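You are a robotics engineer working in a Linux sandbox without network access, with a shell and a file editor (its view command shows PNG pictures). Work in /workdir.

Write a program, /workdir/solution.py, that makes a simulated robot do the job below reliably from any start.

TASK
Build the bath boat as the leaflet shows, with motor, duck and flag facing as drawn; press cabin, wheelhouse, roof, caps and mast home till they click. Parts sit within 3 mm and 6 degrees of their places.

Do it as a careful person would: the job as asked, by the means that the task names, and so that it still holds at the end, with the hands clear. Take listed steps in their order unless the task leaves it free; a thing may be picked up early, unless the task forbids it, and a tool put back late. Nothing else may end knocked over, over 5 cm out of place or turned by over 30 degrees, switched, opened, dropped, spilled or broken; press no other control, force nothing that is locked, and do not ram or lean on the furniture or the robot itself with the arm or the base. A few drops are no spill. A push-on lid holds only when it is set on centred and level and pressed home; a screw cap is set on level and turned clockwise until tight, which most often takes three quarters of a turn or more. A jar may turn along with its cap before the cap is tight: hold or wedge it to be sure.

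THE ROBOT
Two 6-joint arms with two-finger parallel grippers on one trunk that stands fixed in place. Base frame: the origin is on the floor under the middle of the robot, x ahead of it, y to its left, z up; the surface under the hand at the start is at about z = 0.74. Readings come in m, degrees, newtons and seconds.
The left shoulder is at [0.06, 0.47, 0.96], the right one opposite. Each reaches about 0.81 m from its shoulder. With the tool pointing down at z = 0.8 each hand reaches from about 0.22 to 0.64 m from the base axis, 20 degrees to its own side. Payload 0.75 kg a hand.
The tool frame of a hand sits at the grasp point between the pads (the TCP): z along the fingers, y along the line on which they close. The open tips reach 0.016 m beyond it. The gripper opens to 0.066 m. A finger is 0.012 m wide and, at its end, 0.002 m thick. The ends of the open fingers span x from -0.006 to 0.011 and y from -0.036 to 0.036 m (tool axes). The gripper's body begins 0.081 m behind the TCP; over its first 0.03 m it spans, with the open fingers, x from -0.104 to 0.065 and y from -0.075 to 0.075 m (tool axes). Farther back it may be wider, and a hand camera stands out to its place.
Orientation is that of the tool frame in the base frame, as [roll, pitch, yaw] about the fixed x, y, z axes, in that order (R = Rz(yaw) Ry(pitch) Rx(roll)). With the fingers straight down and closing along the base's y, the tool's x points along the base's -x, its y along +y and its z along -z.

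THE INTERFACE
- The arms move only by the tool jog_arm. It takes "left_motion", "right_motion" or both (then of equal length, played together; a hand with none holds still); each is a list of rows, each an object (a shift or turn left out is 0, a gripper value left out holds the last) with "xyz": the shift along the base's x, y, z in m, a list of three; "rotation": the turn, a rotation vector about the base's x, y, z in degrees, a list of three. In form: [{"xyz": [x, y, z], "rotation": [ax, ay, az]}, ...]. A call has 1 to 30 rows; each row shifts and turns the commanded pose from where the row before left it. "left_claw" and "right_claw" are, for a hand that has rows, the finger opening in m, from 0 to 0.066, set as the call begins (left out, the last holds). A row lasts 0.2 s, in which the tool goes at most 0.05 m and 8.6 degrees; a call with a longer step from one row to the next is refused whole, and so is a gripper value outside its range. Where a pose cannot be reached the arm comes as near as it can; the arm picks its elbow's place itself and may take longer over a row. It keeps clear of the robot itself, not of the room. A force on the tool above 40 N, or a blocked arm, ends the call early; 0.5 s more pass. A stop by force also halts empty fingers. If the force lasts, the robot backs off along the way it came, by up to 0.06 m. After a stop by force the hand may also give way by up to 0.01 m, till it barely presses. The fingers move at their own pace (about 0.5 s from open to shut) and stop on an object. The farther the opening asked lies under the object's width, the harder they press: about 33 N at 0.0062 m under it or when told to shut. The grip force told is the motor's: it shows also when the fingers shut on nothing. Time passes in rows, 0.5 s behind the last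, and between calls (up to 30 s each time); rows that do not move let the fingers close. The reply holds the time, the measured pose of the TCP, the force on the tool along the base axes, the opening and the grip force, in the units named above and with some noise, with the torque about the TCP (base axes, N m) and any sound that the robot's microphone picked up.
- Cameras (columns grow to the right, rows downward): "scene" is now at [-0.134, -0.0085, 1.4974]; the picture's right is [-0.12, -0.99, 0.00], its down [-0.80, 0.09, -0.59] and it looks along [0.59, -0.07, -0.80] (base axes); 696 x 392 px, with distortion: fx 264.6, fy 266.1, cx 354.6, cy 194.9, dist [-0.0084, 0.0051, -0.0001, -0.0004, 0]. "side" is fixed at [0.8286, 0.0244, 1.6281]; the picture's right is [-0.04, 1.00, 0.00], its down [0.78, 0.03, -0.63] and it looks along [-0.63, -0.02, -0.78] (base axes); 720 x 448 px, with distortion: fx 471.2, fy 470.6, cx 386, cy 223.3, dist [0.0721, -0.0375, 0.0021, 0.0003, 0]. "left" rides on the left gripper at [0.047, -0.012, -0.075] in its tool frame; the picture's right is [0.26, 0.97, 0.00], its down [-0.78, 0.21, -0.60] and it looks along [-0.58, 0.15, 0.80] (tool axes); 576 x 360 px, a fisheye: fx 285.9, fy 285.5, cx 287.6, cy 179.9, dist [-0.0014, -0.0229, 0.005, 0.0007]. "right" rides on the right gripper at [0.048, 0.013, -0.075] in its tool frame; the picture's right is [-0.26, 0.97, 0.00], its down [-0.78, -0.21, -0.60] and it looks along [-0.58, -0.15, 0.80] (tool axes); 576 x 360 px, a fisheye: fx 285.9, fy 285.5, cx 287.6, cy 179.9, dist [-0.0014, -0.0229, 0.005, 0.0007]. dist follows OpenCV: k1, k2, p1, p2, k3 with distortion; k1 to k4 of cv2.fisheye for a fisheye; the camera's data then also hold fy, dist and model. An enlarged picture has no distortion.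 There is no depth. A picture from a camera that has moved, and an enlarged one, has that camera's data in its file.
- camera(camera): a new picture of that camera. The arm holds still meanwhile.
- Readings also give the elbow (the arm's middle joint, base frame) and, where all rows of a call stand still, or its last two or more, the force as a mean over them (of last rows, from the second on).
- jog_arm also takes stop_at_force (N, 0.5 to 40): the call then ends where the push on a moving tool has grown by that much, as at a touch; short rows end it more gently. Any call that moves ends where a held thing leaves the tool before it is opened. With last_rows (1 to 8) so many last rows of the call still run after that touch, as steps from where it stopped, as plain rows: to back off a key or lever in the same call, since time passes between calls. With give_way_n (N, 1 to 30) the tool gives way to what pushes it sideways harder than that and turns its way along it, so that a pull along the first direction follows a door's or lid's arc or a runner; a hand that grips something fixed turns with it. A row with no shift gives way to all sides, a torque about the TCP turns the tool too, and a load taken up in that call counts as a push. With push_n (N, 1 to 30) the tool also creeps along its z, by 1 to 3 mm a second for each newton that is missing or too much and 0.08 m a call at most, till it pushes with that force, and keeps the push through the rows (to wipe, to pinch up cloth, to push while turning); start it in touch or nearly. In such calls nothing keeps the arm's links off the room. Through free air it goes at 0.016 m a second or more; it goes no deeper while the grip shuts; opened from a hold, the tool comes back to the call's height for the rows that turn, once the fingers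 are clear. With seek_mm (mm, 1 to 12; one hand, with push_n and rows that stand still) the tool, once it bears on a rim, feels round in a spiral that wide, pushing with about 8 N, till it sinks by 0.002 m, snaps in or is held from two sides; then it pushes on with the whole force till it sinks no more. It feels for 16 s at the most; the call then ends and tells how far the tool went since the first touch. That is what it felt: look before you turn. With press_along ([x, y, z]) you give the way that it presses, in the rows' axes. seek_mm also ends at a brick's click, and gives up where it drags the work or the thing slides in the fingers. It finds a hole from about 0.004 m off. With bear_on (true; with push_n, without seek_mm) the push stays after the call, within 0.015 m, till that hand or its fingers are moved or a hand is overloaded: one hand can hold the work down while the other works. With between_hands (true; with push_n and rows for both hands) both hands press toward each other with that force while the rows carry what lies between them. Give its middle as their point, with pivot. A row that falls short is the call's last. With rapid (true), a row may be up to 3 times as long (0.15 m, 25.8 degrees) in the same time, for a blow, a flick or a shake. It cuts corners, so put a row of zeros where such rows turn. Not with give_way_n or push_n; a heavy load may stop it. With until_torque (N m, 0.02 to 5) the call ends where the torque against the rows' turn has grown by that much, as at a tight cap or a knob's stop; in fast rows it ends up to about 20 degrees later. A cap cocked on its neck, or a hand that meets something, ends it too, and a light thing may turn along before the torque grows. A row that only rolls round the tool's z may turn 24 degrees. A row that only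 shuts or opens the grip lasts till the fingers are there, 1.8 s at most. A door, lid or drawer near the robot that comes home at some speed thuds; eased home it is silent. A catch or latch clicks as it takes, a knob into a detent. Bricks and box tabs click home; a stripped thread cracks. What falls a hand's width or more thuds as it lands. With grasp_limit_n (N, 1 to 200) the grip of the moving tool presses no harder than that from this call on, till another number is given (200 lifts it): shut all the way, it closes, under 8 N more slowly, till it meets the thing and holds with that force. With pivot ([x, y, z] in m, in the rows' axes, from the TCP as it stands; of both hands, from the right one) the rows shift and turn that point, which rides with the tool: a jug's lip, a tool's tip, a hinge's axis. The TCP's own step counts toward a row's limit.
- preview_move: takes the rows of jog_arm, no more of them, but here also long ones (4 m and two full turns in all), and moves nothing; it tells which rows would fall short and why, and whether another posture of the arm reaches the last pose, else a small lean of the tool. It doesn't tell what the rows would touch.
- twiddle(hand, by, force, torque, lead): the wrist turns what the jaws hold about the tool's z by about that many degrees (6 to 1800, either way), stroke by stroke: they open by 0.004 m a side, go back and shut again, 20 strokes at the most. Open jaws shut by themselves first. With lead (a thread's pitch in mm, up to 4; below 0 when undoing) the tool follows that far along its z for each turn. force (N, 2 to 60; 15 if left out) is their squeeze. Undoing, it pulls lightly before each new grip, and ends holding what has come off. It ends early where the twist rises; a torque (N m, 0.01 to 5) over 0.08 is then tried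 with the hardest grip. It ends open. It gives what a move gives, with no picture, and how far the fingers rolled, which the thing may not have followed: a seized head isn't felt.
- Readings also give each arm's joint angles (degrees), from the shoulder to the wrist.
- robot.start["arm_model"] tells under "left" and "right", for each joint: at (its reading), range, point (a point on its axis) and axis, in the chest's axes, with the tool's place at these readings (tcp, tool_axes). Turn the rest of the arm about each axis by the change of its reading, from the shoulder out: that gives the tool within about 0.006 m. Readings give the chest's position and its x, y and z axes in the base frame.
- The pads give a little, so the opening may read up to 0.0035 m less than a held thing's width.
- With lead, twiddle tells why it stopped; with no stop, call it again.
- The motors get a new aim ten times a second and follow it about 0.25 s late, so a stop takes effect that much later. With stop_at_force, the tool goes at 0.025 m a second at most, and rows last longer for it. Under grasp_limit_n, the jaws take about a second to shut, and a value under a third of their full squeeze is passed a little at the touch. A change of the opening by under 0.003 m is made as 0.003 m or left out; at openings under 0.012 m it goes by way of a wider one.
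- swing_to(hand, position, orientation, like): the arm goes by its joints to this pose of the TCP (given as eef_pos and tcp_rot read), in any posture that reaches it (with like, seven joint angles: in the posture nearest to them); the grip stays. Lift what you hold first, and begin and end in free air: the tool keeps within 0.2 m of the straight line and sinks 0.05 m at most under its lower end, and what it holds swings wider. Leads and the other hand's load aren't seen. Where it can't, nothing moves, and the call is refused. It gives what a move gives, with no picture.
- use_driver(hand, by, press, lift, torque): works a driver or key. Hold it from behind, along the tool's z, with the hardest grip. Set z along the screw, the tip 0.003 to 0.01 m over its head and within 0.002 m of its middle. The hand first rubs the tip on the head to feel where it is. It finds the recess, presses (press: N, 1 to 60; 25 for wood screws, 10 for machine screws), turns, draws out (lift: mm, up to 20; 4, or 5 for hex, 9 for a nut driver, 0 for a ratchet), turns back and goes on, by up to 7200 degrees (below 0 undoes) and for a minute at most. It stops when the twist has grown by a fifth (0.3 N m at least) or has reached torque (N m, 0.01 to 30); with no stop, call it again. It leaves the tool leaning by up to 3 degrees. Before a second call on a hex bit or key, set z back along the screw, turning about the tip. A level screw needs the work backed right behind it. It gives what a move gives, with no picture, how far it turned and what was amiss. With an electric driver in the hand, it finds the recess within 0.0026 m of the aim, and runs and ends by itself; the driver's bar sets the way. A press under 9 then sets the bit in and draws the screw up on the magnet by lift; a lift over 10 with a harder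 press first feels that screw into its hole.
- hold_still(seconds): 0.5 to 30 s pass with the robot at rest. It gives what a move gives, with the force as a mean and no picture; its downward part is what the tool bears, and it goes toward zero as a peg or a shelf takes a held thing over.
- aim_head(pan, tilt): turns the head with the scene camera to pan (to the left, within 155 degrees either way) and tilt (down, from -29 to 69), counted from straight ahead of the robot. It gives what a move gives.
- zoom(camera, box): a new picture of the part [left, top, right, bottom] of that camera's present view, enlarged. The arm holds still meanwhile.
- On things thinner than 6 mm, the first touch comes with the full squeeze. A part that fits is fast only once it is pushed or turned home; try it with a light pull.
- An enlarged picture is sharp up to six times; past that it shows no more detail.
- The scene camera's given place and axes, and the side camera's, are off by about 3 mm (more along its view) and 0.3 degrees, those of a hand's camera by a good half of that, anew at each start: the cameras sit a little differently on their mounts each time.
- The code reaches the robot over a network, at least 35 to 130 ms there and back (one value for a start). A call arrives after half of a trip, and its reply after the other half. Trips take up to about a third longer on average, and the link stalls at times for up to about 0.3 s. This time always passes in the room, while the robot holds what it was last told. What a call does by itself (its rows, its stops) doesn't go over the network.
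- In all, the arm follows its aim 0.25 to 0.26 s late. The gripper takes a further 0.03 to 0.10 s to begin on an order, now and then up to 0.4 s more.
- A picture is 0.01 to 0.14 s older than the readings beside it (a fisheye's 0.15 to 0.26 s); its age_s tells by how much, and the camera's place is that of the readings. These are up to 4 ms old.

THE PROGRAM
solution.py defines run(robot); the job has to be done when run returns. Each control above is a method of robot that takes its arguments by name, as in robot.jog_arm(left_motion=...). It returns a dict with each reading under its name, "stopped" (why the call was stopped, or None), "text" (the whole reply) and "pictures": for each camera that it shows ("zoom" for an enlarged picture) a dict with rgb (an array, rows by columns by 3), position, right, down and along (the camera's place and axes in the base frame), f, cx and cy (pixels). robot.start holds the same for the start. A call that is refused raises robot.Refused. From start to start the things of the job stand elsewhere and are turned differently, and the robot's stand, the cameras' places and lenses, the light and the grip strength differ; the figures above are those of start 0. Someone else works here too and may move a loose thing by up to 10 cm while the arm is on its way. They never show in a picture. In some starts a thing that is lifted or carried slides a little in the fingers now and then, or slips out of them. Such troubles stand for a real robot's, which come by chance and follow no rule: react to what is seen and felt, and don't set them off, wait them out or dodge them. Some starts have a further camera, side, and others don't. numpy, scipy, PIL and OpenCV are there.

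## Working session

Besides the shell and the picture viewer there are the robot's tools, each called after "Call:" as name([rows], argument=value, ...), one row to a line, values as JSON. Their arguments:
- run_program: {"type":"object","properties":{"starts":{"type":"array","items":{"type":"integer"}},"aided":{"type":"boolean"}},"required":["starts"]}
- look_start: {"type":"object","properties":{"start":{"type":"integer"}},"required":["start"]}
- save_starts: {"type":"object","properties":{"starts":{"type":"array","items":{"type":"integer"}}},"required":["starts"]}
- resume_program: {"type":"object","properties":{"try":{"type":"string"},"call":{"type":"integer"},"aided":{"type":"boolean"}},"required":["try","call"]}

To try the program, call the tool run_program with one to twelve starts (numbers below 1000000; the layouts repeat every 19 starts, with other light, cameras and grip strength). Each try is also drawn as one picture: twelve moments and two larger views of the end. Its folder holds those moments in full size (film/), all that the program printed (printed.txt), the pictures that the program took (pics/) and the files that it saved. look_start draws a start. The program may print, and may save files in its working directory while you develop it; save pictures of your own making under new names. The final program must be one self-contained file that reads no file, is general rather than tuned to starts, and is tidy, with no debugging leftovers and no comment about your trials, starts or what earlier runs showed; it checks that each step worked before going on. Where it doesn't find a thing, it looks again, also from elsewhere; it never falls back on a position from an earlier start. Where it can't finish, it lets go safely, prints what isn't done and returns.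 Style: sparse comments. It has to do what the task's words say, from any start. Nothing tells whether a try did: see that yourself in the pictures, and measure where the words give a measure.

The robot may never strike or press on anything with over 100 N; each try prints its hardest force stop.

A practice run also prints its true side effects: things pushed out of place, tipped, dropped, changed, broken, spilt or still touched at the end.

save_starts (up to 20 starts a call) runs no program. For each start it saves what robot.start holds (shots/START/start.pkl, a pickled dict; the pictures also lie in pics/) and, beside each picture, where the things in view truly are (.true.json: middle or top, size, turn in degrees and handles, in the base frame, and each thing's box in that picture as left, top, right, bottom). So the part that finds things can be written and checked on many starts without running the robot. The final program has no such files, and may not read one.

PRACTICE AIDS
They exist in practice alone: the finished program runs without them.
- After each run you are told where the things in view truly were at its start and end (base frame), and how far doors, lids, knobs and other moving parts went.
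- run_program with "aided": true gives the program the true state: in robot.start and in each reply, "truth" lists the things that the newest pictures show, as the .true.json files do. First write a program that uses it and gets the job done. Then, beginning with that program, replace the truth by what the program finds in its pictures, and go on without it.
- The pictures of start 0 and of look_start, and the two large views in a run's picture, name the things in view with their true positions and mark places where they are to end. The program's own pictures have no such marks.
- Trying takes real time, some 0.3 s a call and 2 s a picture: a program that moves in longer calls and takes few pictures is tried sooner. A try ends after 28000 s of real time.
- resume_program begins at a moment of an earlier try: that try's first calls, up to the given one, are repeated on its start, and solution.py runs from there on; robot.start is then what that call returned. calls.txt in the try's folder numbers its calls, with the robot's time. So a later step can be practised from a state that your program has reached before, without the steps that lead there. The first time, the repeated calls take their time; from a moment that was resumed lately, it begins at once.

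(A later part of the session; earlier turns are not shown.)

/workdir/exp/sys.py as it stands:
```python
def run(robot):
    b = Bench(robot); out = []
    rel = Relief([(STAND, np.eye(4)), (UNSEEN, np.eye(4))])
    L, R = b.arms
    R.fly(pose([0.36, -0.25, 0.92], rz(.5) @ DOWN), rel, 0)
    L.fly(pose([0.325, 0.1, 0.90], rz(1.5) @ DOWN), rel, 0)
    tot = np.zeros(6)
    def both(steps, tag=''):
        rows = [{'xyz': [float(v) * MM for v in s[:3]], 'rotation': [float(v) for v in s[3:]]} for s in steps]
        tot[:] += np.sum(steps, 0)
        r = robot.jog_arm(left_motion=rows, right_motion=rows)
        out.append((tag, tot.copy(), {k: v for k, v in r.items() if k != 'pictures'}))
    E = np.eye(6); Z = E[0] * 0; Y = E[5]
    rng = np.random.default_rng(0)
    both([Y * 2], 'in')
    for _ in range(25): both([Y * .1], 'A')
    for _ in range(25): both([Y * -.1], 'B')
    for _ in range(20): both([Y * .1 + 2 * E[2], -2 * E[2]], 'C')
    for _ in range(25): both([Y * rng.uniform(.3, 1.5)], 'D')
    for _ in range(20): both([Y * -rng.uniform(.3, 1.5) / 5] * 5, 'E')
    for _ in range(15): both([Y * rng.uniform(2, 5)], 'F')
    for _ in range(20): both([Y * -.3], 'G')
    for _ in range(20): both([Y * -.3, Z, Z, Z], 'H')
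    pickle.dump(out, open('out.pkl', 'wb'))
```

Call:
run_program(starts=[19,20,21,22,23,24,25,26,27,28,29,30], aided=true)

```text
start 19: the program ran to its end; ended at 1990 s after 1071 calls; force stops 0; side effects: none; picture: runs/019_start19/film.png
truly, at the start (base frame, m): toy boat hull middle [0.431, -0.016, 0.763], turned 97.0 degrees; ballast weight middle [0.375, 0.171, 0.763], turned -109.0 degrees; clockwork motor middle [0.302, 0.204, 0.764], turned -26.0 degrees; paddle wheel middle [0.444, 0.457, 0.772], turned 146.0 degrees; upper deck middle [0.228, 0.321, 0.759], turned -91.0 degrees; duck captain middle [0.43, 0.297, 0.761], turned 144.0 degrees; boat funnel middle [0.369, -0.294, 0.766], turned -28.0 degrees; boat funnel middle [0.406, -0.494, 0.751], turned 168.0 degrees; toy life ring middle [0.248, -0.459, 0.753], turned 162.0 degrees; boat cabin middle [0.311, 0.308, 0.776], turned -81.0 degrees; wheelhouse middle [0.428, 0.199, 0.765], turned -44.0 degrees; wheelhouse roof middle [0.273, -0.228, 0.755], turned 166.0 degrees; funnel cap middle [0.417, -0.202, 0.751], turned -83.0 degrees; funnel cap middle [0.464, -0.303, 0.754], turned 78.0 degrees; flag mast middle [0.361, -0.385, 0.754], turned 106.0 degrees; green plug middle [0.524, 0.307, 0.754], turned -90.0 degrees
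truly, at the end (base frame, m): toy boat hull middle [0.279, 0.013, 0.763], turned -92.0 degrees; ballast weight middle [0.279, -0.005, 0.769], turned 110.0 degrees; clockwork motor middle [0.28, 0.043, 0.77], turned -93.0 degrees; paddle wheel middle [0.283, 0.125, 0.774], turned -92.0 degrees; upper deck middle [0.28, 0.021, 0.807], turned -91.0 degrees; duck captain middle [0.279, -0.014, 0.824], turned -91.0 degrees; boat funnel middle [0.281, 0.061, 0.822], turned -75.0 degrees; boat funnel middle [0.28, 0.031, 0.822], turned -14.0 degrees; toy life ring middle [0.248, -0.459, 0.753], turned 162.0 degrees; boat cabin middle [0.28, 0.021, 0.81], turned -92.0 degrees; wheelhouse middle [0.279, -0.013, 0.825], turned -1.0 degrees; wheelhouse roof middle [0.279, -0.013, 0.848], turned -90.0 degrees; funnel cap middle [0.281, 0.061, 0.847], turned -106.0 degrees; funnel cap middle [0.28, 0.031, 0.847], turned -162.0 degrees; flag mast middle [0.276, -0.067, 0.816], turned -91.0 degrees; boat trim board middle [0.33, -0.335, 0.752], turned -90.0 degrees
FAILED the life ring is not in place (no way to take the life ring to its place)
done 13 calls 1071 looks 165 real 3025s cpu 121s

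start 20: the program ran to its end; ended at 3041 s after 1764 calls; force stops 0; side effects: none; picture: runs/019_start20/film.png
truly, at the start (base frame, m): toy boat hull middle [0.501, -0.048, 0.763], turned 120.0 degrees; ballast weight middle [0.445, 0.139, 0.751], turned 173.0 degrees; clockwork motor middle [0.562, 0.182, 0.752], turned 64.0 degrees; paddle wheel middle [0.53, 0.287, 0.775], turned 56.0 degrees; upper deck middle [0.329, 0.348, 0.759], turned -97.0 degrees; duck captain middle [0.451, 0.22, 0.761], turned 68.0 degrees; boat funnel middle [0.423, -0.225, 0.766], turned -109.0 degrees; boat funnel middle [0.531, -0.359, 0.766], turned 65.0 degrees; toy life ring middle [0.357, -0.217, 0.75], turned -98.0 degrees; boat cabin middle [0.418, 0.338, 0.787], turned -97.0 degrees; wheelhouse middle [0.334, 0.179, 0.765], turned -86.0 degrees; wheelhouse roof middle [0.448, -0.451, 0.755], turned -137.0 degrees; funnel cap middle [0.508, -0.304, 0.754], turned 3.0 degrees; funnel cap middle [0.565, -0.416, 0.752], turned 109.0 degrees; flag mast middle [0.46, -0.339, 0.754], turned 117.0 degrees; boat parts board middle [0.418, 0.293, 0.747], turned -97.0 degrees
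truly, at the end (base frame, m): toy boat hull middle [0.319, -0.012, 0.763], turned -92.0 degrees; ballast weight middle [0.319, -0.031, 0.769], turned -51.0 degrees; clockwork motor middle [0.321, 0.017, 0.77], turned -92.0 degrees; paddle wheel middle [0.324, 0.099, 0.774], turned -92.0 degrees; upper deck middle [0.32, -0.005, 0.807], turned -90.0 degrees; duck captain middle [0.399, -0.288, 0.761], turned -58.0 degrees; boat funnel middle [0.321, 0.035, 0.822], turned 110.0 degrees; boat funnel middle [0.32, 0.005, 0.822], turned 90.0 degrees; toy life ring middle [0.317, -0.102, 0.775], turned 164.0 degrees; boat cabin middle [0.32, -0.005, 0.809], turned -92.0 degrees; wheelhouse middle [0.32, -0.039, 0.825], turned 179.0 degrees; wheelhouse roof middle [0.32, -0.039, 0.848], turned 179.0 degrees; funnel cap middle [0.321, 0.035, 0.847], turned -97.0 degrees; funnel cap middle [0.32, 0.005, 0.847], turned 59.0 degrees; flag mast middle [0.317, -0.093, 0.816], turned -91.0 degrees; boat trim board middle [0.418, -0.347, 0.752], turned -86.0 degrees
FAILED the duck is not in place (the duck has slid in the fingers)
FAILED the life ring is not in place (it does not sit right)
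done 12 calls 1764 looks 268 real 4214s cpu 190s

start 21: the program ran to its end; ended at 2435 s after 1359 calls; force stops 0; side effects: none; picture: runs/019_start21/film.png
truly, at the start (base frame, m): toy boat hull middle [0.435, -0.126, 0.763], turned 162.0 degrees; ballast weight middle [0.464, 0.109, 0.763], turned -50.0 degrees; clockwork motor middle [0.5, 0.354, 0.761], turned 138.0 degrees; paddle wheel middle [0.362, 0.223, 0.775], turned -175.0 degrees; upper deck middle [0.265, 0.265, 0.759], turned -87.0 degrees; duck captain middle [0.414, 0.236, 0.761], turned 103.0 degrees; boat funnel middle [0.469, -0.484, 0.766], turned 63.0 degrees; boat funnel middle [0.441, -0.347, 0.766], turned 78.0 degrees; toy life ring middle [0.313, -0.368, 0.753], turned -164.0 degrees; boat cabin middle [0.341, 0.354, 0.776], turned -93.0 degrees; wheelhouse middle [0.343, 0.134, 0.765], turned 25.0 degrees; wheelhouse roof middle [0.321, -0.305, 0.755], turned -72.0 degrees; funnel cap middle [0.341, -0.451, 0.754], turned -139.0 degrees; funnel cap middle [0.406, -0.401, 0.754], turned 112.0 degrees; flag mast middle [0.413, -0.484, 0.751], turned -24.0 degrees; boat parts board middle [0.363, 0.226, 0.747], turned -87.0 degrees
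truly, at the end (base frame, m): toy boat hull middle [0.38, -0.007, 0.763], turned -148.0 degrees; ballast weight middle [0.364, -0.017, 0.769], turned 20.0 degrees; clockwork motor middle [0.404, 0.009, 0.77], turned -148.0 degrees; paddle wheel middle [0.472, 0.056, 0.774], turned 32.0 degrees; upper deck middle [0.387, -0.003, 0.807], turned -146.0 degrees; duck captain middle [0.357, -0.022, 0.824], turned 168.0 degrees; boat funnel middle [0.469, -0.484, 0.766], turned 63.0 degrees; boat funnel middle [0.441, -0.347, 0.766], turned 78.0 degrees; toy life ring middle [0.313, -0.368, 0.753], turned -164.0 degrees; boat cabin middle [0.386, -0.003, 0.81], turned -148.0 degrees; wheelhouse middle [0.289, 0.144, 0.769], turned -150.0 degrees; wheelhouse roof middle [0.321, -0.305, 0.755], turned -72.0 degrees; funnel cap middle [0.341, -0.451, 0.754], turned -139.0 degrees; funnel cap middle [0.406, -0.401, 0.754], turned 112.0 degrees; flag mast middle [0.413, -0.484, 0.751], turned -24.0 degrees; boat trim board middle [0.364, -0.381, 0.752], turned -93.0 degrees
FAILED the duck is not in place (the duck has slid in the fingers)
FAILED the wheelhouse is not in place (the wheelhouse is not square in its seat)
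The boat is not finished: the wheelhouse is not in place (the wheelhouse is not square in its seat). Not fitted: roof, cap, cap, life ring, duck, mast, wheelhouse, funnel, funnel.
done 5 calls 1359 looks 192 real 3613s cpu 121s

start 22: the program ran to its end; ended at 2837 s after 1756 calls; force stops 0; side effects: none; picture: runs/019_start22/film.png
truly, at the start (base frame, m): toy boat hull middle [0.471, 0.05, 0.763], turned -104.0 degrees; ballast weight middle [0.394, 0.329, 0.763], turned -93.0 degrees; clockwork motor middle [0.461, 0.479, 0.756], turned -90.0 degrees; paddle wheel middle [0.478, 0.307, 0.775], turned -129.0 degrees; upper deck middle [0.285, 0.37, 0.759], turned -90.0 degrees; duck captain middle [0.398, 0.267, 0.761], turned -80.0 degrees; boat funnel middle [0.397, -0.345, 0.766], turned -21.0 degrees; boat funnel middle [0.409, -0.151, 0.758], turned 2.0 degrees; toy life ring middle [0.365, -0.395, 0.753], turned -68.0 degrees; boat cabin middle [0.376, 0.443, 0.776], turned -89.0 degrees; wheelhouse middle [0.32, 0.195, 0.764], turned -90.0 degrees; wheelhouse roof middle [0.481, -0.214, 0.755], turned 126.0 degrees; funnel cap middle [0.321, -0.206, 0.754], turned -12.0 degrees; funnel cap middle [0.436, -0.417, 0.754], turned -89.0 degrees; flag mast middle [0.511, -0.33, 0.76], turned 103.0 degrees; boat parts board middle [0.38, 0.325, 0.747], turned -90.0 degrees
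truly, at the end (base frame, m): toy boat hull middle [0.273, -0.001, 0.763], turned -89.0 degrees; ballast weight middle [0.273, -0.019, 0.769], turned 75.0 degrees; clockwork motor middle [0.461, 0.479, 0.756], turned -90.0 degrees; paddle wheel middle [0.27, 0.11, 0.774], turned 91.0 degrees; upper deck middle [0.272, 0.007, 0.807], turned -91.0 degrees; duck captain middle [0.289, 0.001, 0.812], turned -74.0 degrees; boat funnel middle [0.272, 0.017, 0.822], turned 110.0 degrees; boat funnel middle [0.272, 0.046, 0.822], turned 0.0 degrees; toy life ring middle [0.273, -0.092, 0.775], turned 16.0 degrees; boat cabin middle [0.272, 0.007, 0.81], turned -89.0 degrees; wheelhouse middle [0.271, -0.027, 0.825], turned 0.0 degrees; wheelhouse roof middle [0.271, -0.027, 0.848], turned 0.0 degrees; funnel cap middle [0.272, 0.047, 0.847], turned -30.0 degrees; funnel cap middle [0.272, 0.017, 0.847], turned 2.0 degrees; flag mast middle [0.273, -0.082, 0.816], turned -89.0 degrees; boat parts board middle [0.38, 0.325, 0.747], turned -90.0 degrees
FAILED the motor is not in place (no way to take the motor to its place)
FAILED the duck is not in place (the duck is not in sight)
done 12 calls 1756 looks 278 real 3685s cpu 124s

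start 23: the program ran to its end; ended at 3275 s after 1835 calls; force stops 1, the hardest at 41 N; side effects: pb duck is still touched; picture: runs/019_start23/film.png
truly, at the start (base frame, m): toy boat hull middle [0.423, -0.094, 0.763], turned -150.0 degrees; ballast weight middle [0.427, 0.162, 0.763], turned -115.0 degrees; clockwork motor middle [0.498, 0.2, 0.764], turned 126.0 degrees; paddle wheel middle [0.338, 0.185, 0.775], turned 180.0 degrees; upper deck middle [0.268, 0.293, 0.759], turned -87.0 degrees; duck captain middle [0.473, 0.154, 0.761], turned 3.0 degrees; boat funnel middle [0.323, -0.233, 0.751], turned -179.0 degrees; boat funnel middle [0.384, -0.275, 0.766], turned -170.0 degrees; toy life ring middle [0.369, -0.426, 0.753], turned 175.0 degrees; boat cabin middle [0.358, 0.297, 0.787], turned -87.0 degrees; wheelhouse middle [0.454, 0.269, 0.765], turned -18.0 degrees; wheelhouse roof middle [0.312, -0.501, 0.755], turned 32.0 degrees; funnel cap middle [0.5, -0.299, 0.754], turned -89.0 degrees; funnel cap middle [0.375, -0.488, 0.754], turned -50.0 degrees; flag mast middle [0.433, -0.256, 0.748], turned 53.0 degrees; boat trim board middle [0.38, -0.385, 0.752], turned -90.0 degrees
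truly, at the end (base frame, m): toy boat hull middle [0.268, 0.033, 0.763], turned -88.0 degrees; ballast weight middle [0.269, 0.013, 0.769], turned -96.0 degrees; clockwork motor middle [0.268, 0.062, 0.77], turned -88.0 degrees; paddle wheel middle [0.265, 0.145, 0.775], turned 92.0 degrees; upper deck middle [0.268, 0.04, 0.807], turned -87.0 degrees; duck captain middle [0.089, -0.091, 0.148], turned -19.0 degrees; boat funnel middle [0.268, 0.05, 0.822], turned 3.0 degrees; boat funnel middle [0.266, 0.079, 0.822], turned 162.0 degrees; toy life ring middle [0.27, -0.058, 0.775], turned -57.0 degrees; boat cabin middle [0.268, 0.04, 0.809], turned -88.0 degrees; wheelhouse middle [0.27, 0.006, 0.825], turned 2.0 degrees; wheelhouse roof middle [0.27, 0.006, 0.848], turned -178.0 degrees; funnel cap middle [0.266, 0.08, 0.847], turned 179.0 degrees; funnel cap middle [0.267, 0.05, 0.847], turned 66.0 degrees; flag mast middle [0.433, -0.256, 0.748], turned 53.0 degrees; boat trim board middle [0.38, -0.385, 0.752], turned -90.0 degrees
FAILED the duck is not in place (the duck is not in sight)
FAILED the life ring is not in place (the life ring is not where it was)
FAILED the mast is not in place (no way to take the mast to its place)
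done 11 calls 1835 looks 271 real 4762s cpu 216s

start 24: the program ran to its end; ended at 3212 s after 1834 calls; force stops 1, the hardest at 40 N; side effects: none; picture: runs/019_start24/film.png
truly, at the start (base frame, m): toy boat hull middle [0.452, 0.014, 0.763], turned -126.0 degrees; ballast weight middle [0.55, 0.243, 0.763], turned 125.0 degrees; clockwork motor middle [0.515, 0.162, 0.752], turned 169.0 degrees; paddle wheel middle [0.498, 0.391, 0.775], turned -87.0 degrees; upper deck middle [0.329, 0.358, 0.759], turned -87.0 degrees; duck captain middle [0.607, 0.184, 0.749], turned -69.0 degrees; boat funnel middle [0.407, -0.23, 0.766], turned -81.0 degrees; boat funnel middle [0.339, -0.392, 0.766], turned 166.0 degrees; toy life ring middle [0.405, -0.397, 0.753], turned -124.0 degrees; boat cabin middle [0.419, 0.362, 0.787], turned -87.0 degrees; wheelhouse middle [0.352, 0.259, 0.765], turned -21.0 degrees; wheelhouse roof middle [0.347, -0.332, 0.755], turned 116.0 degrees; funnel cap middle [0.524, -0.303, 0.754], turned -164.0 degrees; funnel cap middle [0.466, -0.397, 0.754], turned 42.0 degrees; flag mast middle [0.556, -0.426, 0.748], turned -67.0 degrees; boat parts board middle [0.426, 0.317, 0.747], turned -87.0 degrees
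truly, at the end (base frame, m): toy boat hull middle [0.318, 0.028, 0.763], turned -95.0 degrees; ballast weight middle [0.317, 0.01, 0.769], turned 98.0 degrees; clockwork motor middle [0.321, 0.058, 0.77], turned -95.0 degrees; paddle wheel middle [0.329, 0.14, 0.774], turned -95.0 degrees; upper deck middle [0.318, 0.036, 0.807], turned -95.0 degrees; duck captain middle [0.256, 0.064, 0.747], turned 130.0 degrees; boat funnel middle [0.322, 0.076, 0.822], turned 151.0 degrees; boat funnel middle [0.32, 0.045, 0.822], turned -63.0 degrees; toy life ring middle [0.311, -0.063, 0.775], turned -61.0 degrees; boat cabin middle [0.318, 0.036, 0.81], turned -95.0 degrees; wheelhouse middle [0.315, 0.002, 0.825], turned 175.0 degrees; wheelhouse roof middle [0.315, 0.002, 0.848], turned -95.0 degrees; funnel cap middle [0.322, 0.076, 0.847], turned -135.0 degrees; funnel cap middle [0.319, 0.046, 0.847], turned 36.0 degrees; flag mast middle [0.311, -0.052, 0.816], turned -94.0 degrees; boat parts board middle [0.426, 0.317, 0.747], turned -87.0 degrees
FAILED the duck is not in place (the duck is not square in its seat)
done 13 calls 1834 looks 263 real 4679s cpu 186s

start 25: the program ran to its end; ended at 1486 s after 862 calls; force stops 0; side effects: none; picture: runs/019_start25/film.png
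truly, at the start (base frame, m): toy boat hull middle [0.406, 0.029, 0.763], turned 105.0 degrees; ballast weight middle [0.462, 0.299, 0.763], turned -173.0 degrees; clockwork motor middle [0.525, 0.245, 0.756], turned 2.0 degrees; paddle wheel middle [0.452, 0.406, 0.775], turned -97.0 degrees; upper deck middle [0.281, 0.4, 0.759], turned -97.0 degrees; duck captain middle [0.354, 0.299, 0.761], turned -156.0 degrees; boat funnel middle [0.377, -0.35, 0.766], turned 126.0 degrees; boat funnel middle [0.296, -0.181, 0.766], turned -175.0 degrees; toy life ring middle [0.432, -0.355, 0.753], turned 101.0 degrees; boat cabin middle [0.37, 0.389, 0.787], turned -97.0 degrees; wheelhouse middle [0.296, 0.277, 0.765], turned -138.0 degrees; wheelhouse roof middle [0.388, -0.179, 0.755], turned 154.0 degrees; funnel cap middle [0.362, -0.408, 0.754], turned -63.0 degrees; funnel cap middle [0.292, -0.374, 0.754], turned -90.0 degrees; flag mast middle [0.49, -0.399, 0.754], turned -100.0 degrees; boat trim board middle [0.38, -0.285, 0.752], turned -90.0 degrees
truly, at the end (base frame, m): toy boat hull middle [0.293, 0.029, 0.763], turned -73.0 degrees; ballast weight middle [0.299, 0.011, 0.769], turned 85.0 degrees; clockwork motor middle [0.284, 0.057, 0.77], turned -73.0 degrees; paddle wheel middle [0.26, 0.135, 0.774], turned 107.0 degrees; upper deck middle [0.29, 0.037, 0.807], turned -75.0 degrees; duck captain middle [0.299, 0.003, 0.824], turned -74.0 degrees; boat funnel middle [0.377, -0.35, 0.766], turned 126.0 degrees; boat funnel middle [0.296, -0.181, 0.766], turned -175.0 degrees; toy life ring middle [0.432, -0.355, 0.753], turned 101.0 degrees; boat cabin middle [0.291, 0.036, 0.81], turned -73.0 degrees; wheelhouse middle [0.468, -0.261, 0.769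], turned 89.0 degrees; wheelhouse roof middle [0.388, -0.179, 0.755], turned 154.0 degrees; funnel cap middle [0.362, -0.408, 0.754], turned -63.0 degrees; funnel cap middle [0.292, -0.374, 0.754], turned -90.0 degrees; flag mast middle [0.49, -0.399, 0.754], turned -100.0 degrees; boat parts board middle [0.37, 0.344, 0.747], turned -97.0 degrees
FAILED the wheelhouse is not in place (the wheelhouse is not square in its seat)
The boat is not finished: the wheelhouse is not in place (the wheelhouse is not square in its seat). Not fitted: roof, cap, cap, life ring, mast, wheelhouse, funnel, funnel.
done 6 calls 862 looks 137 real 1948s cpu 76s

start 26: the program ran to its end; ended at 2699 s after 1524 calls; force stops 0; side effects: none; picture: runs/019_start26/film.png
truly, at the start (base frame, m): toy boat hull middle [0.373, 0.024, 0.763], turned -85.0 degrees; ballast weight middle [0.413, 0.235, 0.763], turned 163.0 degrees; clockwork motor middle [0.259, 0.169, 0.752], turned 165.0 degrees; paddle wheel middle [0.417, 0.379, 0.775], turned 19.0 degrees; upper deck middle [0.217, 0.372, 0.759], turned -94.0 degrees; duck captain middle [0.27, 0.243, 0.761], turned -67.0 degrees; boat funnel middle [0.366, -0.202, 0.766], turned 39.0 degrees; boat funnel middle [0.432, -0.233, 0.766], turned -59.0 degrees; toy life ring middle [0.271, -0.18, 0.753], turned 178.0 degrees; boat cabin middle [0.307, 0.366, 0.787], turned -94.0 degrees; wheelhouse middle [0.321, 0.221, 0.765], turned -106.0 degrees; wheelhouse roof middle [0.335, -0.331, 0.755], turned -122.0 degrees; funnel cap middle [0.423, -0.358, 0.754], turned 18.0 degrees; funnel cap middle [0.411, -0.304, 0.754], turned 172.0 degrees; flag mast middle [0.29, -0.401, 0.746], turned -80.0 degrees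; boat parts board middle [0.309, 0.321, 0.747], turned -94.0 degrees
truly, at the end (base frame, m): toy boat hull middle [0.279, 0.029, 0.763], turned -61.0 degrees; ballast weight middle [0.287, 0.012, 0.769], turned 74.0 degrees; clockwork motor middle [0.199, 0.167, 0.752], turned 165.0 degrees; paddle wheel middle [0.223, 0.126, 0.774], turned -61.0 degrees; upper deck middle [0.276, 0.036, 0.807], turned -60.0 degrees; duck captain middle [0.27, 0.024, 0.817], turned -61.0 degrees; boat funnel middle [0.255, 0.071, 0.822], turned 150.0 degrees; boat funnel middle [0.27, 0.044, 0.822], turned -17.0 degrees; toy life ring middle [0.322, -0.05, 0.775], turned -61.0 degrees; boat cabin middle [0.275, 0.036, 0.809], turned -61.0 degrees; wheelhouse middle [0.293, 0.007, 0.825], turned 31.0 degrees; wheelhouse roof middle [0.293, 0.007, 0.848], turned 120.0 degrees; funnel cap middle [0.27, 0.044, 0.847], turned 0.0 degrees; funnel cap middle [0.256, 0.071, 0.847], turned 128.0 degrees; flag mast middle [0.317, -0.042, 0.816], turned -61.0 degrees; boat parts board middle [0.309, 0.322, 0.747], turned -93.0 degrees
FAILED the motor is not in place (no way to take the motor to its place)
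FAILED the duck is not in place (the duck is not in sight)
done 12 calls 1524 looks 243 real 4102s cpu 137s

start 27: the program ran to its end; ended at 2545 s after 1453 calls; force stops 0; side effects: pb duck on the floor; picture: runs/019_start27/film.png
truly, at the start (base frame, m): toy boat hull middle [0.415, 0.067, 0.763], turned 110.0 degrees; ballast weight middle [0.408, 0.255, 0.763], turned 33.0 degrees; clockwork motor middle [0.36, 0.215, 0.752], turned 0.0 degrees; paddle wheel middle [0.441, 0.503, 0.771], turned 0.0 degrees; upper deck middle [0.277, 0.415, 0.759], turned -91.0 degrees; duck captain middle [0.495, 0.357, 0.761], turned -56.0 degrees; boat funnel middle [0.397, -0.138, 0.766], turned 114.0 degrees; boat funnel middle [0.443, -0.168, 0.766], turned 158.0 degrees; toy life ring middle [0.51, -0.297, 0.753], turned 71.0 degrees; boat cabin middle [0.408, 0.363, 0.776], turned 104.0 degrees; wheelhouse middle [0.316, 0.311, 0.765], turned -120.0 degrees; wheelhouse roof middle [0.336, -0.104, 0.752], turned -97.0 degrees; funnel cap middle [0.399, -0.369, 0.753], turned 141.0 degrees; funnel cap middle [0.297, -0.305, 0.754], turned -179.0 degrees; flag mast middle [0.322, -0.171, 0.754], turned -80.0 degrees; boat parts board middle [0.371, 0.369, 0.747], turned -91.0 degrees
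truly, at the end (base frame, m): toy boat hull middle [0.334, 0.034, 0.763], turned -46.0 degrees; ballast weight middle [0.347, 0.021, 0.769], turned -36.0 degrees; clockwork motor middle [0.313, 0.056, 0.77], turned -46.0 degrees; paddle wheel middle [0.256, 0.115, 0.774], turned -46.0 degrees; upper deck middle [0.328, 0.04, 0.807], turned -46.0 degrees; duck captain middle [0.349, -0.293, 0.007], turned -23.0 degrees; boat funnel middle [0.397, -0.138, 0.766], turned 114.0 degrees; boat funnel middle [0.443, -0.168, 0.766], turned 158.0 degrees; toy life ring middle [0.51, -0.297, 0.753], turned 71.0 degrees; boat cabin middle [0.328, 0.04, 0.809], turned -46.0 degrees; wheelhouse middle [0.383, 0.195, 0.761], turned 150.0 degrees; wheelhouse roof middle [0.336, -0.104, 0.752], turned -97.0 degrees; funnel cap middle [0.399, -0.369, 0.753], turned 141.0 degrees; funnel cap middle [0.297, -0.305, 0.754], turned -179.0 degrees; flag mast middle [0.322, -0.171, 0.754], turned -80.0 degrees; boat parts board middle [0.371, 0.369, 0.747], turned -91.0 degrees
FAILED the duck is not in place (the duck is not in sight)
FAILED the wheelhouse is not in place (the wheelhouse is not square in its seat)
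The boat is not finished: the wheelhouse is not in place (the wheelhouse is not square in its seat). Not fitted: roof, cap, cap, life ring, duck, mast, wheelhouse, funnel, funnel.
done 5 calls 1453 looks 226 real 3420s cpu 98s

start 28: the program ran to its end; ended at 2392 s after 1395 calls; force stops 0; side effects: none; picture: runs/019_start28/film.png
truly, at the start (base frame, m): toy boat hull middle [0.415, -0.034, 0.763], turned -9.0 degrees; ballast weight middle [0.37, 0.127, 0.763], turned 122.0 degrees; clockwork motor middle [0.524, 0.216, 0.752], turned 81.0 degrees; paddle wheel middle [0.465, 0.289, 0.775], turned -98.0 degrees; upper deck middle [0.266, 0.256, 0.759], turned -86.0 degrees; duck captain middle [0.255, 0.363, 0.749], turned 155.0 degrees; boat funnel middle [0.345, -0.166, 0.758], turned -5.0 degrees; boat funnel middle [0.457, -0.536, 0.751], turned 1.0 degrees; toy life ring middle [0.416, -0.306, 0.753], turned -171.0 degrees; boat cabin middle [0.356, 0.262, 0.787], turned -86.0 degrees; wheelhouse middle [0.319, 0.098, 0.765], turned -149.0 degrees; wheelhouse roof middle [0.386, -0.473, 0.755], turned -52.0 degrees; funnel cap middle [0.47, -0.262, 0.754], turned -40.0 degrees; funnel cap middle [0.334, -0.383, 0.754], turned -7.0 degrees; flag mast middle [0.462, -0.439, 0.754], turned 92.0 degrees; boat parts board middle [0.364, 0.217, 0.747], turned -86.0 degrees
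truly, at the end (base frame, m): toy boat hull middle [0.338, -0.027, 0.763], turned -151.0 degrees; ballast weight middle [0.321, -0.036, 0.769], turned 121.0 degrees; clockwork motor middle [0.364, -0.012, 0.77], turned -151.0 degrees; paddle wheel middle [0.436, 0.027, 0.774], turned -151.0 degrees; upper deck middle [0.345, -0.023, 0.807], turned -152.0 degrees; duck captain middle [0.295, 0.067, 0.747], turned -97.0 degrees; boat funnel middle [0.379, -0.005, 0.822], turned 95.0 degrees; boat funnel middle [0.354, -0.019, 0.822], turned 89.0 degrees; toy life ring middle [0.258, -0.07, 0.775], turned -151.0 degrees; boat cabin middle [0.344, -0.023, 0.81], turned -151.0 degrees; wheelhouse middle [0.315, -0.039, 0.825], turned -64.0 degrees; wheelhouse roof middle [0.315, -0.039, 0.848], turned -63.0 degrees; funnel cap middle [0.379, -0.004, 0.847], turned 92.0 degrees; funnel cap middle [0.353, -0.019, 0.847], turned -15.0 degrees; flag mast middle [0.267, -0.066, 0.816], turned -151.0 degrees; boat trim board middle [0.38, -0.385, 0.752], turned -90.0 degrees
FAILED the duck is not in place (the duck is not in sight)
done 13 calls 1395 looks 220 real 3257s cpu 119s

start 29: the program ran to its end; ended at 3454 s after 2050 calls; force stops 0; side effects: none; picture: runs/019_start29/film.png
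truly, at the start (base frame, m): toy boat hull middle [0.464, 0.044, 0.763], turned 115.0 degrees; ballast weight middle [0.471, 0.479, 0.751], turned 4.0 degrees; clockwork motor middle [0.527, 0.336, 0.764], turned -66.0 degrees; paddle wheel middle [0.51, 0.248, 0.775], turned 101.0 degrees; upper deck middle [0.316, 0.364, 0.759], turned -88.0 degrees; duck captain middle [0.447, 0.237, 0.761], turned 141.0 degrees; boat funnel middle [0.347, -0.325, 0.766], turned -1.0 degrees; boat funnel middle [0.515, -0.432, 0.751], turned -179.0 degrees; toy life ring middle [0.443, -0.152, 0.751], turned -177.0 degrees; boat cabin middle [0.389, 0.442, 0.776], turned -105.0 degrees; wheelhouse middle [0.362, 0.239, 0.765], turned 93.0 degrees; wheelhouse roof middle [0.43, -0.408, 0.755], turned 43.0 degrees; funnel cap middle [0.384, -0.232, 0.754], turned 117.0 degrees; funnel cap middle [0.526, -0.279, 0.754], turned -128.0 degrees; flag mast middle [0.404, -0.335, 0.754], turned 17.0 degrees; boat parts board middle [0.412, 0.321, 0.747], turned -88.0 degrees
truly, at the end (base frame, m): toy boat hull middle [0.332, 0.058, 0.763], turned -83.0 degrees; ballast weight middle [0.335, 0.039, 0.769], turned 158.0 degrees; clockwork motor middle [0.328, 0.087, 0.77], turned -83.0 degrees; paddle wheel middle [0.315, 0.168, 0.774], turned 97.0 degrees; upper deck middle [0.438, -0.285, 0.759], turned -33.0 degrees; duck captain middle [0.467, -0.305, 0.775], turned -88.0 degrees; boat funnel middle [0.33, 0.075, 0.814], turned -111.0 degrees; boat funnel middle [0.515, -0.432, 0.751], turned -179.0 degrees; toy life ring middle [0.344, -0.032, 0.775], turned 173.0 degrees; boat cabin middle [0.331, 0.065, 0.809], turned -83.0 degrees; wheelhouse middle [0.466, -0.303,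 0.777], turned -124.0 degrees; wheelhouse roof middle [0.466, -0.303, 0.8], turned 146.0 degrees; funnel cap middle [0.326, 0.105, 0.847], turned -50.0 degrees; funnel cap middle [0.33, 0.075, 0.847], turned 106.0 degrees; flag mast middle [0.342, -0.023, 0.816], turned -82.0 degrees; boat parts board middle [0.412, 0.321, 0.747], turned -88.0 degrees
FAILED the wheelhouse is not in place (it does not click)
FAILED the funnel is not in place (it does not sit right)
FAILED the funnel is not in place (it does not sit right)
done 11 calls 2050 looks 301 real 4389s cpu 166s

start 30: the program ran to its end; ended at 1117 s after 639 calls; force stops 0; side effects: none; picture: runs/019_start30/film.png
truly, at the start (base frame, m): toy boat hull middle [0.409, -0.047, 0.763], turned 171.0 degrees; ballast weight middle [0.406, 0.185, 0.763], turned -13.0 degrees; clockwork motor middle [0.457, 0.12, 0.764], turned 43.0 degrees; paddle wheel middle [0.507, 0.4, 0.766], turned -145.0 degrees; upper deck middle [0.285, 0.27, 0.759], turned -90.0 degrees; duck captain middle [0.454, 0.21, 0.761], turned -93.0 degrees; boat funnel middle [0.522, -0.522, 0.755], turned -104.0 degrees; boat funnel middle [0.446, -0.442, 0.766], turned 17.0 degrees; toy life ring middle [0.327, -0.515, 0.752], turned -123.0 degrees; boat cabin middle [0.375, 0.27, 0.787], turned -90.0 degrees; wheelhouse middle [0.531, 0.197, 0.762], turned 1.0 degrees; wheelhouse roof middle [0.375, -0.289, 0.755], turned -60.0 degrees; funnel cap middle [0.332, -0.415, 0.754], turned 30.0 degrees; funnel cap middle [0.296, -0.362, 0.754], turned -49.0 degrees; flag mast middle [0.43, -0.315, 0.754], turned 148.0 degrees; boat trim board middle [0.38, -0.392, 0.752], turned -96.0 degrees
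truly, at the end (base frame, m): toy boat hull middle [0.3, -0.022, 0.763], turned -119.0 degrees; ballast weight middle [0.291, -0.038, 0.769], turned -131.0 degrees; clockwork motor middle [0.315, 0.004, 0.77], turned -119.0 degrees; paddle wheel middle [0.356, 0.075, 0.774], turned 61.0 degrees; upper deck middle [0.303, -0.014, 0.807], turned -121.0 degrees; duck captain middle [0.285, -0.044, 0.824], turned -119.0 degrees; boat funnel middle [0.522, -0.522, 0.755], turned -104.0 degrees; boat funnel middle [0.446, -0.442, 0.766], turned 17.0 degrees; toy life ring middle [0.327, -0.515, 0.752], turned -123.0 degrees; boat cabin middle [0.304, -0.015, 0.81], turned -119.0 degrees; wheelhouse middle [0.39, 0.192, 0.769], turned -151.0 degrees; wheelhouse roof middle [0.375, -0.289, 0.755], turned -60.0 degrees; funnel cap middle [0.332, -0.415, 0.754], turned 30.0 degrees; funnel cap middle [0.296, -0.362, 0.754], turned -49.0 degrees; flag mast middle [0.43, -0.315, 0.754], turned 148.0 degrees; boat trim board middle [0.38, -0.392, 0.752], turned -96.0 degrees
FAILED the wheelhouse is not in place (the wheelhouse is not square in its seat)
The boat is not finished: the wheelhouse is not in place (the wheelhouse is not square in its seat). Not fitted: roof, cap, cap, life ring, mast, wheelhouse, funnel, funnel.
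done 6 calls 639 looks 104 real 1332s cpu 46s
```

```bash
cd /workdir; python sm.py 019_start{19,20,21,22,23,24} | awk '{ if ($0 ~ /^==/ || NF>6) print substr($0,1,330)}'
```

```text
== 019_start19
2 paddle wheel @171+107: Sl7.6(23->60) 192!paddle wheel has slid in fingers Sl9.4(60->27) Sr6.3(30->60) Fl0.3(1->0) nosit[8.0,121.4,-7.2][-0.5,-0.0,-86.8]
3 cabin @278+76: Sl6.0(30->60) Fl0.0(0->0) nosit[-233.3,32.8,-21.3][-0.2,0.1,2.3] snap@26
4 deck @354+71: Sl4.2(10->10) Fl1.1(0->0) nosit[-255.0,61.4,-47.5][-0.1,0.2,2.7] ~
5 duck @425+127: Fl0.9(0->1) nosit[-332.3,132.4,-60.5][0.3,0.5,-123.7] ~~~~~~~peck 493!duck is not square in its seat Fl2.2(4->3) ~~~~~~peck
6 wheelhouse @552+148: Sl9.3(0->0) Fl6.3(60->30) nosit[-244.5,85.2,-60.7][-87.1,-27.1,27.4] ~~~~~~peck 643!wheelhouse is not square in its se Sl5.0(30->30) Fl1.8(0->0) nosit[-222.6,105.9,-57.2][-0.0,-0.2,-29.4] snap@21
9 funnel @799+74: Sr5.4(40->50) Fr0.4(0->0) nosit[291.8,58.2,-57.2][0.1,0.3,0.0] ~~~
10 cap @873+76: Fr1.5(16->10) nosit[262.1,142.9,-96.3][1.2,-25.8,0.0] Fl1.1(1->0) snap@30
12 life ring @991+0: 991NOPLAN life ring 991!no way to take life ring to its pl 991NOPLAN life ring 991!no way to take life ring to its pl 991NOPLAN life ring 991!no way to take life ring to its pl 991NOPLAN life ring 991!no way to take life ring to its pl 991NOPLAN life ring 991!no way to take life ring to its pl 991NOPLAN life
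13 mast @991+80: Sr5.4(30->60) Fr0.0(0->0) nosit[0.3,2.9,1.9][0.1,-0.1,-11.9] ~snap@16
== 019_start20
0 motor @83+99: Sl8.1(9->10) Sl5.5(40->50) Fl0.8(0->0) nosit[-188.2,181.2,-5.7][0.2,-0.1,-119.6]
1 ballast @182+113: Sl8.9(2->2) Sl6.3(50->40) Fl0.9(0->0) nosit[-270.2,36.9,-5.8][0.0,-0.0,0.0] ~~~
2 paddle wheel @295+73: Fl0.3(0->0) nosit[-185.3,203.2,1.1][-0.0,-0.0,-35.4] 317!paddle wheel has slid in fingers Sl2.8(0->0) Fl0.3(4->0) nosit[-8.5,129.0,-6.8][0.1,-0.0,-55.5]
4 deck @422+102: Fl1.2(0->0) nosit[-354.6,-2.9,-48.1][0.1,0.2,-7.7] 440[stopped in row 8 (left hand): the held thing left the t] 440!stopped in row 8 (left hand): held 444LOSE deck Fl1.2(0->0) nosit[-355.2,1.6,-47.8][-0.0,0.1,-6.1] Fl1.2(0->0) nosit[-358.5,6.0,-47.6][-0.1,0.2,-6.2] ~~~~
5 duck @524+342: Fl1.1(0->1) nosit[-254.8,117.2,-59.6][0.6,-0.6,156.1] ~~563!duck is not square in its seat Fl2.2(2->1) ~nosit[2.6,-0.1,0.1][-0.3,0.4,0.2] Fr1.1(0->0) nosit[2.6,-0.1,0.1][-0.3,0.4,0.2] ~~625!duck has slid in fingers Fr2.4(2->12) ~~~~~~~~~~693!duck has slid in fingers 694NOPLAN duck 694LETGO Fr0.8(0->0) nosit[245.
6 wheelhouse @866+129: Sl8.7(0->0) Fl6.2(60->29) nosit[-296.3,91.5,-63.4][-2.0,89.3,2.2] 933!wheelhouse is not square in its se Sl5.3(29->29) Fl2.1(10->9) nosit[-265.2,35.2,-59.1][-0.4,-0.7,31.2] ~~snap@21
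12 life ring @1220+458: Fr1.7(18->0) nosit[99.7,36.5,-23.4][1.7,-18.3,0.0] nosit[-0.1,-0.6,3.6][-0.1,-0.3,0.0] Fr0.8(0->0) nosit[-0.1,-0.6,3.6][-0.1,-0.3,0.0] nosit[0.4,0.0,2.8][0.0,-0.3,0.0] Fr1.1(0->0) nosit[0.4,0.0,2.8][0.0,-0.3,0.0] ~nosit[-0.0,-0.2,3.1][0.2,-0.4,0.0] Fr1.1(0->0) nosit[-0.0,-0.2,3.1][0.2,-0.4,0.0] nosit[-0.3
13 mast @1678+86: Sr5.4(31->60) Sr5.2(41->50) Fr0.0(1->0) nosit[0.0,2.8,2.4][-1.1,0.3,-15.8] snap@16
== 019_start21
1 ballast @140+98: Fl0.9(10->0) nosit[-191.3,-46.0,-12.0][-6.7,7.8,0.0] ~~180!ballast has slid in fingers Sl3.8(1->24) Fr0.8(0->0) nosit[19.9,-110.0,-13.6][-0.1,-0.0,0.0]
2 paddle wheel @238+49: Fl0.5(1->0) nosit[-25.6,-197.9,0.9][-0.1,-0.0,-23.8] Fl0.5(0->0) nosit[-12.5,-203.4,0.9][-0.1,-0.0,-23.6]
3 cabin @287+126: Sl7.5(8->0) Sl4.7(40->50) 348LOSE wheelhouse Fl0.0(0->0) nosit[-171.7,-109.1,-21.2][-0.1,0.1,89.4] ~~snap@21
5 duck @474+311: Fl0.9(0->0) nosit[-210.9,-177.9,-59.9][-0.3,-0.3,-107.5] ~~510!duck is not square in its seat Fl2.1(1->0) ~~~~~~peck 563!duck is not square in its seat Fl3.7(2->1) ~~~589!duck is not square in its seat Sl3.9(1->1) Fr0.8(0->1) nosit[16.6,-116.8,-71.3][-0.0,-0.6,147.4] ~~643!duck has slid in fingers 644NOPLAN duck
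6 wheelhouse @785+574: Fl6.4(60->30) nosit[-132.8,-164.9,-61.5][-0.5,89.8,0.8] ~~~~~~~~~~~~~~~peck 906!wheelhouse is not square in its se Sl5.5(30->30) Fl2.3(0->0) nosit[-58.7,-205.5,-57.4][0.1,-0.3,29.1] ~~~~~~~~997!wheelhouse has slid in fingers Fl2.4(6->11) ~~~~~~peck 1054!wheelhouse is not square in its se Fl3.8(10->10) ~~~~
== 019_start22
start @0+115: 62LOSE hull 62!hull is not where it was
0 motor @115+0: 115NOPLAN motor 115!no way to take motor to its place 115NOPLAN motor 115!no way to take motor to its place 115NOPLAN motor 115!no way to take motor to its place 115NOPLAN motor 115!no way to take motor to its place 115NOPLAN motor 115!no way to take motor to its place 115NOPLAN motor 115!no way to take motor to 
1 ballast @115+69: Fl0.8(0->0) nosit[-347.4,107.2,-5.9][-0.2,-0.2,0.0] 154!ballast is not square in its seat Fl2.1(6->1) ~
2 paddle wheel @184+41: Fl0.3(0->0) nosit[-194.6,192.3,0.5][-0.2,-0.0,-38.0] Fl0.3(0->0) nosit[-184.7,184.2,0.6][-0.3,-0.0,-38.2]
3 cabin @225+100: Sl7.1(0->0) Sl4.6(40->50) Fl0.0(0->0) nosit[-332.3,95.0,-21.3][-0.0,0.1,0.1] snap@21
5 duck @378+548: Fl0.9(0->0) nosit[-289.5,117.3,-59.9][0.3,0.6,9.9] ~~~419!duck is not square in its seat Fl2.1(2->1) ~~452LOSE duck nosit[-0.0,0.0,0.0][0.0,0.0,0.1] 511!duck is not in sight 926!duck 
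6 wheelhouse @926+211: Fl6.0(50->30) nosit[-216.3,38.0,-62.0][-42.5,-68.0,-31.7] 965!wheelhouse is not square in its se Sl5.0(28->29) Fl1.8(0->0) nosit[-288.9,166.4,-56.4][0.4,-0.1,-29.9] 1016!wheelhouse is not square in its se Sl4.7(1->1) Fl1.8(0->0) nosit[-254.0,113.8,-56.4][0.3,0.1,-28.1] ~~1069!wheelhouse is not square in it
12 life ring @1358+280: Fr1.1(0->0) nosit[311.2,93.6,-20.0][0.1,0.0,0.0] nosit[-0.1,0.1,3.1][-0.2,0.0,0.0] Fr1.1(0->0) nosit[-0.1,0.1,3.1][-0.2,0.0,0.0] nosit[0.6,0.1,2.8][-0.2,0.4,0.0] Fr1.1(1->0) nosit[0.6,0.1,2.8][-0.2,0.4,0.0] ~nosit[0.0,0.2,2.8][-0.4,0.7,0.0] Fr1.1(1->0) nosit[0.0,0.2,2.8][-0.4,0.7,0.0] nosit[0.5,0.2,2.6][-
13 mast @1638+118: Sr8.8(9->7) Sr5.4(30->60) ~Fr0.0(0->0) nosit[0.5,2.6,2.0][-0.3,0.1,-11.9] ~snap@26
== 019_start23
start @0+97: 79!hull has slid in fingers
5 duck @319+332: Fl1.0(0->1) nosit[-195.4,191.6,-59.7][0.7,-0.3,91.9] 357!duck is not square in its seat Fl3.7(1->2) 378!duck is not square in its seat Fl3.8(3->2) ~400!duck is not square in its seat Sl5.1(2->3) Fl2.1(10->10) nosit[-237.0,75.2,-62.2][0.0,-0.3,-153.9] ~~nosit[4.9,-0.5,2.2][-0.2,0.4,0.1] Fr2.6(0->0) nosit[4.9,-0.5
6 wheelhouse @651+316: Sl8.9(0->0) Fl6.3(60->30) nosit[-248.9,129.6,-60.9][-87.7,-23.7,24.1] ~~~~~~~~~~~~peck 783!wheelhouse is not square in its se Sl5.0(30->30) Fl2.1(10->10) nosit[-207.2,116.9,-57.8][-0.1,-0.3,-32.8] snap@21 nosit[3.2,0.1,-0.2][-0.2,-0.0,-0.3] Fl3.6(0->0) nosit[3.2,0.1,-0.2][-0.2,-0.0,-0.3] Fl3.6(0->1) 907[st
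7 roof @967+215: Fr2.1(0->0) nosit[12.3,501.3,-94.0][-0.2,0.1,26.8] 1001!roof is not square in its seat Fr3.3(2->1) ~~~~~~~~~~~~~~~~~~peck 1126!roof is not square in its seat Sr4.3(6->5) Fr1.8(0->0) nosit[-88.4,149.0,-101.5][-0.1,0.0,-31.4] snap@21
8 funnel @1182+89: Sr5.3(51->40) 1202LOSE cap Fr0.6(10->10) nosit[352.2,89.0,-55.3][-0.1,-0.3,0.0] ~
12 life ring @1428+405: Fr1.2(1->0) nosit[356.0,72.0,-19.7][0.3,-0.6,0.0] 1444!fingers missed life ring Fr1.2(0->0) nosit[355.9,72.0,-19.7][0.3,-0.6,0.0] 1449LOSE life ring 1449!life ring is not where it was Fr1.5(0->0) nosit[374.2,2.5,-20.0][-0.0,-0.2,0.0] nosit[0.0,-0.3,3.4][0.3,-0.3,0.0] Fr1.1(0->0) nosit[0.0,-0.3,3.4][0.3,-0
13 mast @1833+2: 1833NOPLAN mast 1833!no way to take mast to its place 1833NOPLAN mast 1833!no way to take mast to its place 1833NOPLAN mast 1833!no way to take mast to its place 1833NOPLAN mast 1833!no way to take mast to its place 1833NOPLAN mast 1833!no way to take mast to its place 1833NOPLAN mast 1833!no way to take mast to
== 019_start24
0 motor @93+98: Sl8.0(0->0) Sl5.5(40->50) Fl0.8(0->0) nosit[-129.0,169.5,-13.9][0.1,0.0,30.1]
1 ballast @191+129: Fl0.8(0->0) nosit[-261.7,222.0,-6.0][-0.4,0.1,0.0] ~~~~~242!ballast is not square in its seat Fl2.1(1->0) 248!ballast has slid in fingers Sl3.9(1->22) 252LOSE hull Fl0.5(0->0) nosit[-263.5,159.7,-6.0][0.1,-0.1,0.0]
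4 deck @400+69: Fl1.2(0->0) nosit[-344.6,-12.2,-47.9][-0.0,0.2,2.6] 412[stopped in row 5 (left hand): the force on the tool pas] 412!stopped in row 5 (left hand): forc Fl1.2(0->0) nosit[-344.9,-11.8,-47.6][-0.0,0.3,2.5] ~~~
5 duck @469+253: Sl12.5(33->21) Sl11.4(20->12) Sl5.9(47->30) Sl5.9(50->30) Fl0.9(0->1) nosit[-304.2,119.1,-58.1][-0.1,1.0,-121.4] ~577!duck is not square in its seat Fl2.1(4->2) 597!duck is not square in its seat Fl3.7(3->3) 618!duck is not square in its seat Sl4.7(3->3) Fl1.9(10->10) nosit[-235.7,107.0,-62.0][0.1,0.4,-90.2] ~~~
6 wheelhouse @722+394: Sl8.8(0->0) Fl6.8(60->30) nosit[-259.0,52.2,-61.3][-87.4,-24.6,24.7] ~808!wheelhouse is not square in its se Sl5.0(29->30) Fl1.8(0->0) nosit[-251.7,66.5,-57.6][0.1,-0.4,-27.4] ~~~~~~~~~~~~~~~~~~~~971!wheelhouse does not find its seat 972NOPLAN wheelhouse 972LETGO Fl2.4(10->10) nosit[-259.6,64.6,-57.0][0.1,
7 roof @1116+73: Fr1.9(0->0) nosit[32.0,-342.6,-91.7][-0.2,-0.3,28.7] ~~1161!roof is not square in its seat Fr3.4(3->2) snap@21
9 funnel @1229+224: Fr1.7(0->0) nosit[440.7,16.6,-56.0][-0.2,0.1,0.0] ~~~~1287!funnel does not go in Sr4.9(1->1) Fr2.2(10->10) nosit[329.9,85.8,-56.5][-0.0,-0.1,0.0] ~~1349!funnel does not go in Sr4.7(11->13) 1354LOSE hull 1354!funnel has slid in fingers Sr4.7(3->11) 1377LOSE hull Fr2.2(10->10) nosit[271.0,63.6,-57.1][-0.3,-0.2,
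11 cap @1499+51: Fr1.2(0->0) nosit[436.6,155.0,-92.4][-0.2,-0.0,0.0] 1502LOSE life ring ~~snap@10
12 life ring @1550+156: Fr1.1(0->0) nosit[244.6,128.2,-21.3][-0.0,-0.1,0.0] Fr1.1(0->0) nosit[248.4,131.8,-20.8][0.2,0.0,0.0] nosit[0.4,-0.6,2.7][-0.7,0.0,0.0] Fr1.1(1->0) nosit[0.4,-0.6,2.7][-0.7,0.0,0.0] nosit[0.4,-0.3,2.8][-0.8,0.0,0.0] Fr1.1(1->0) nosit[0.4,-0.3,2.8][-0.8,0.0,0.0] ~~
13 mast @1706+128: Sr10.9(10->6) Sr5.5(31->60) ~~Fr0.0(1->0) nosit[0.1,2.5,2.3][-0.6,0.2,-11.1] ~snap@21
```

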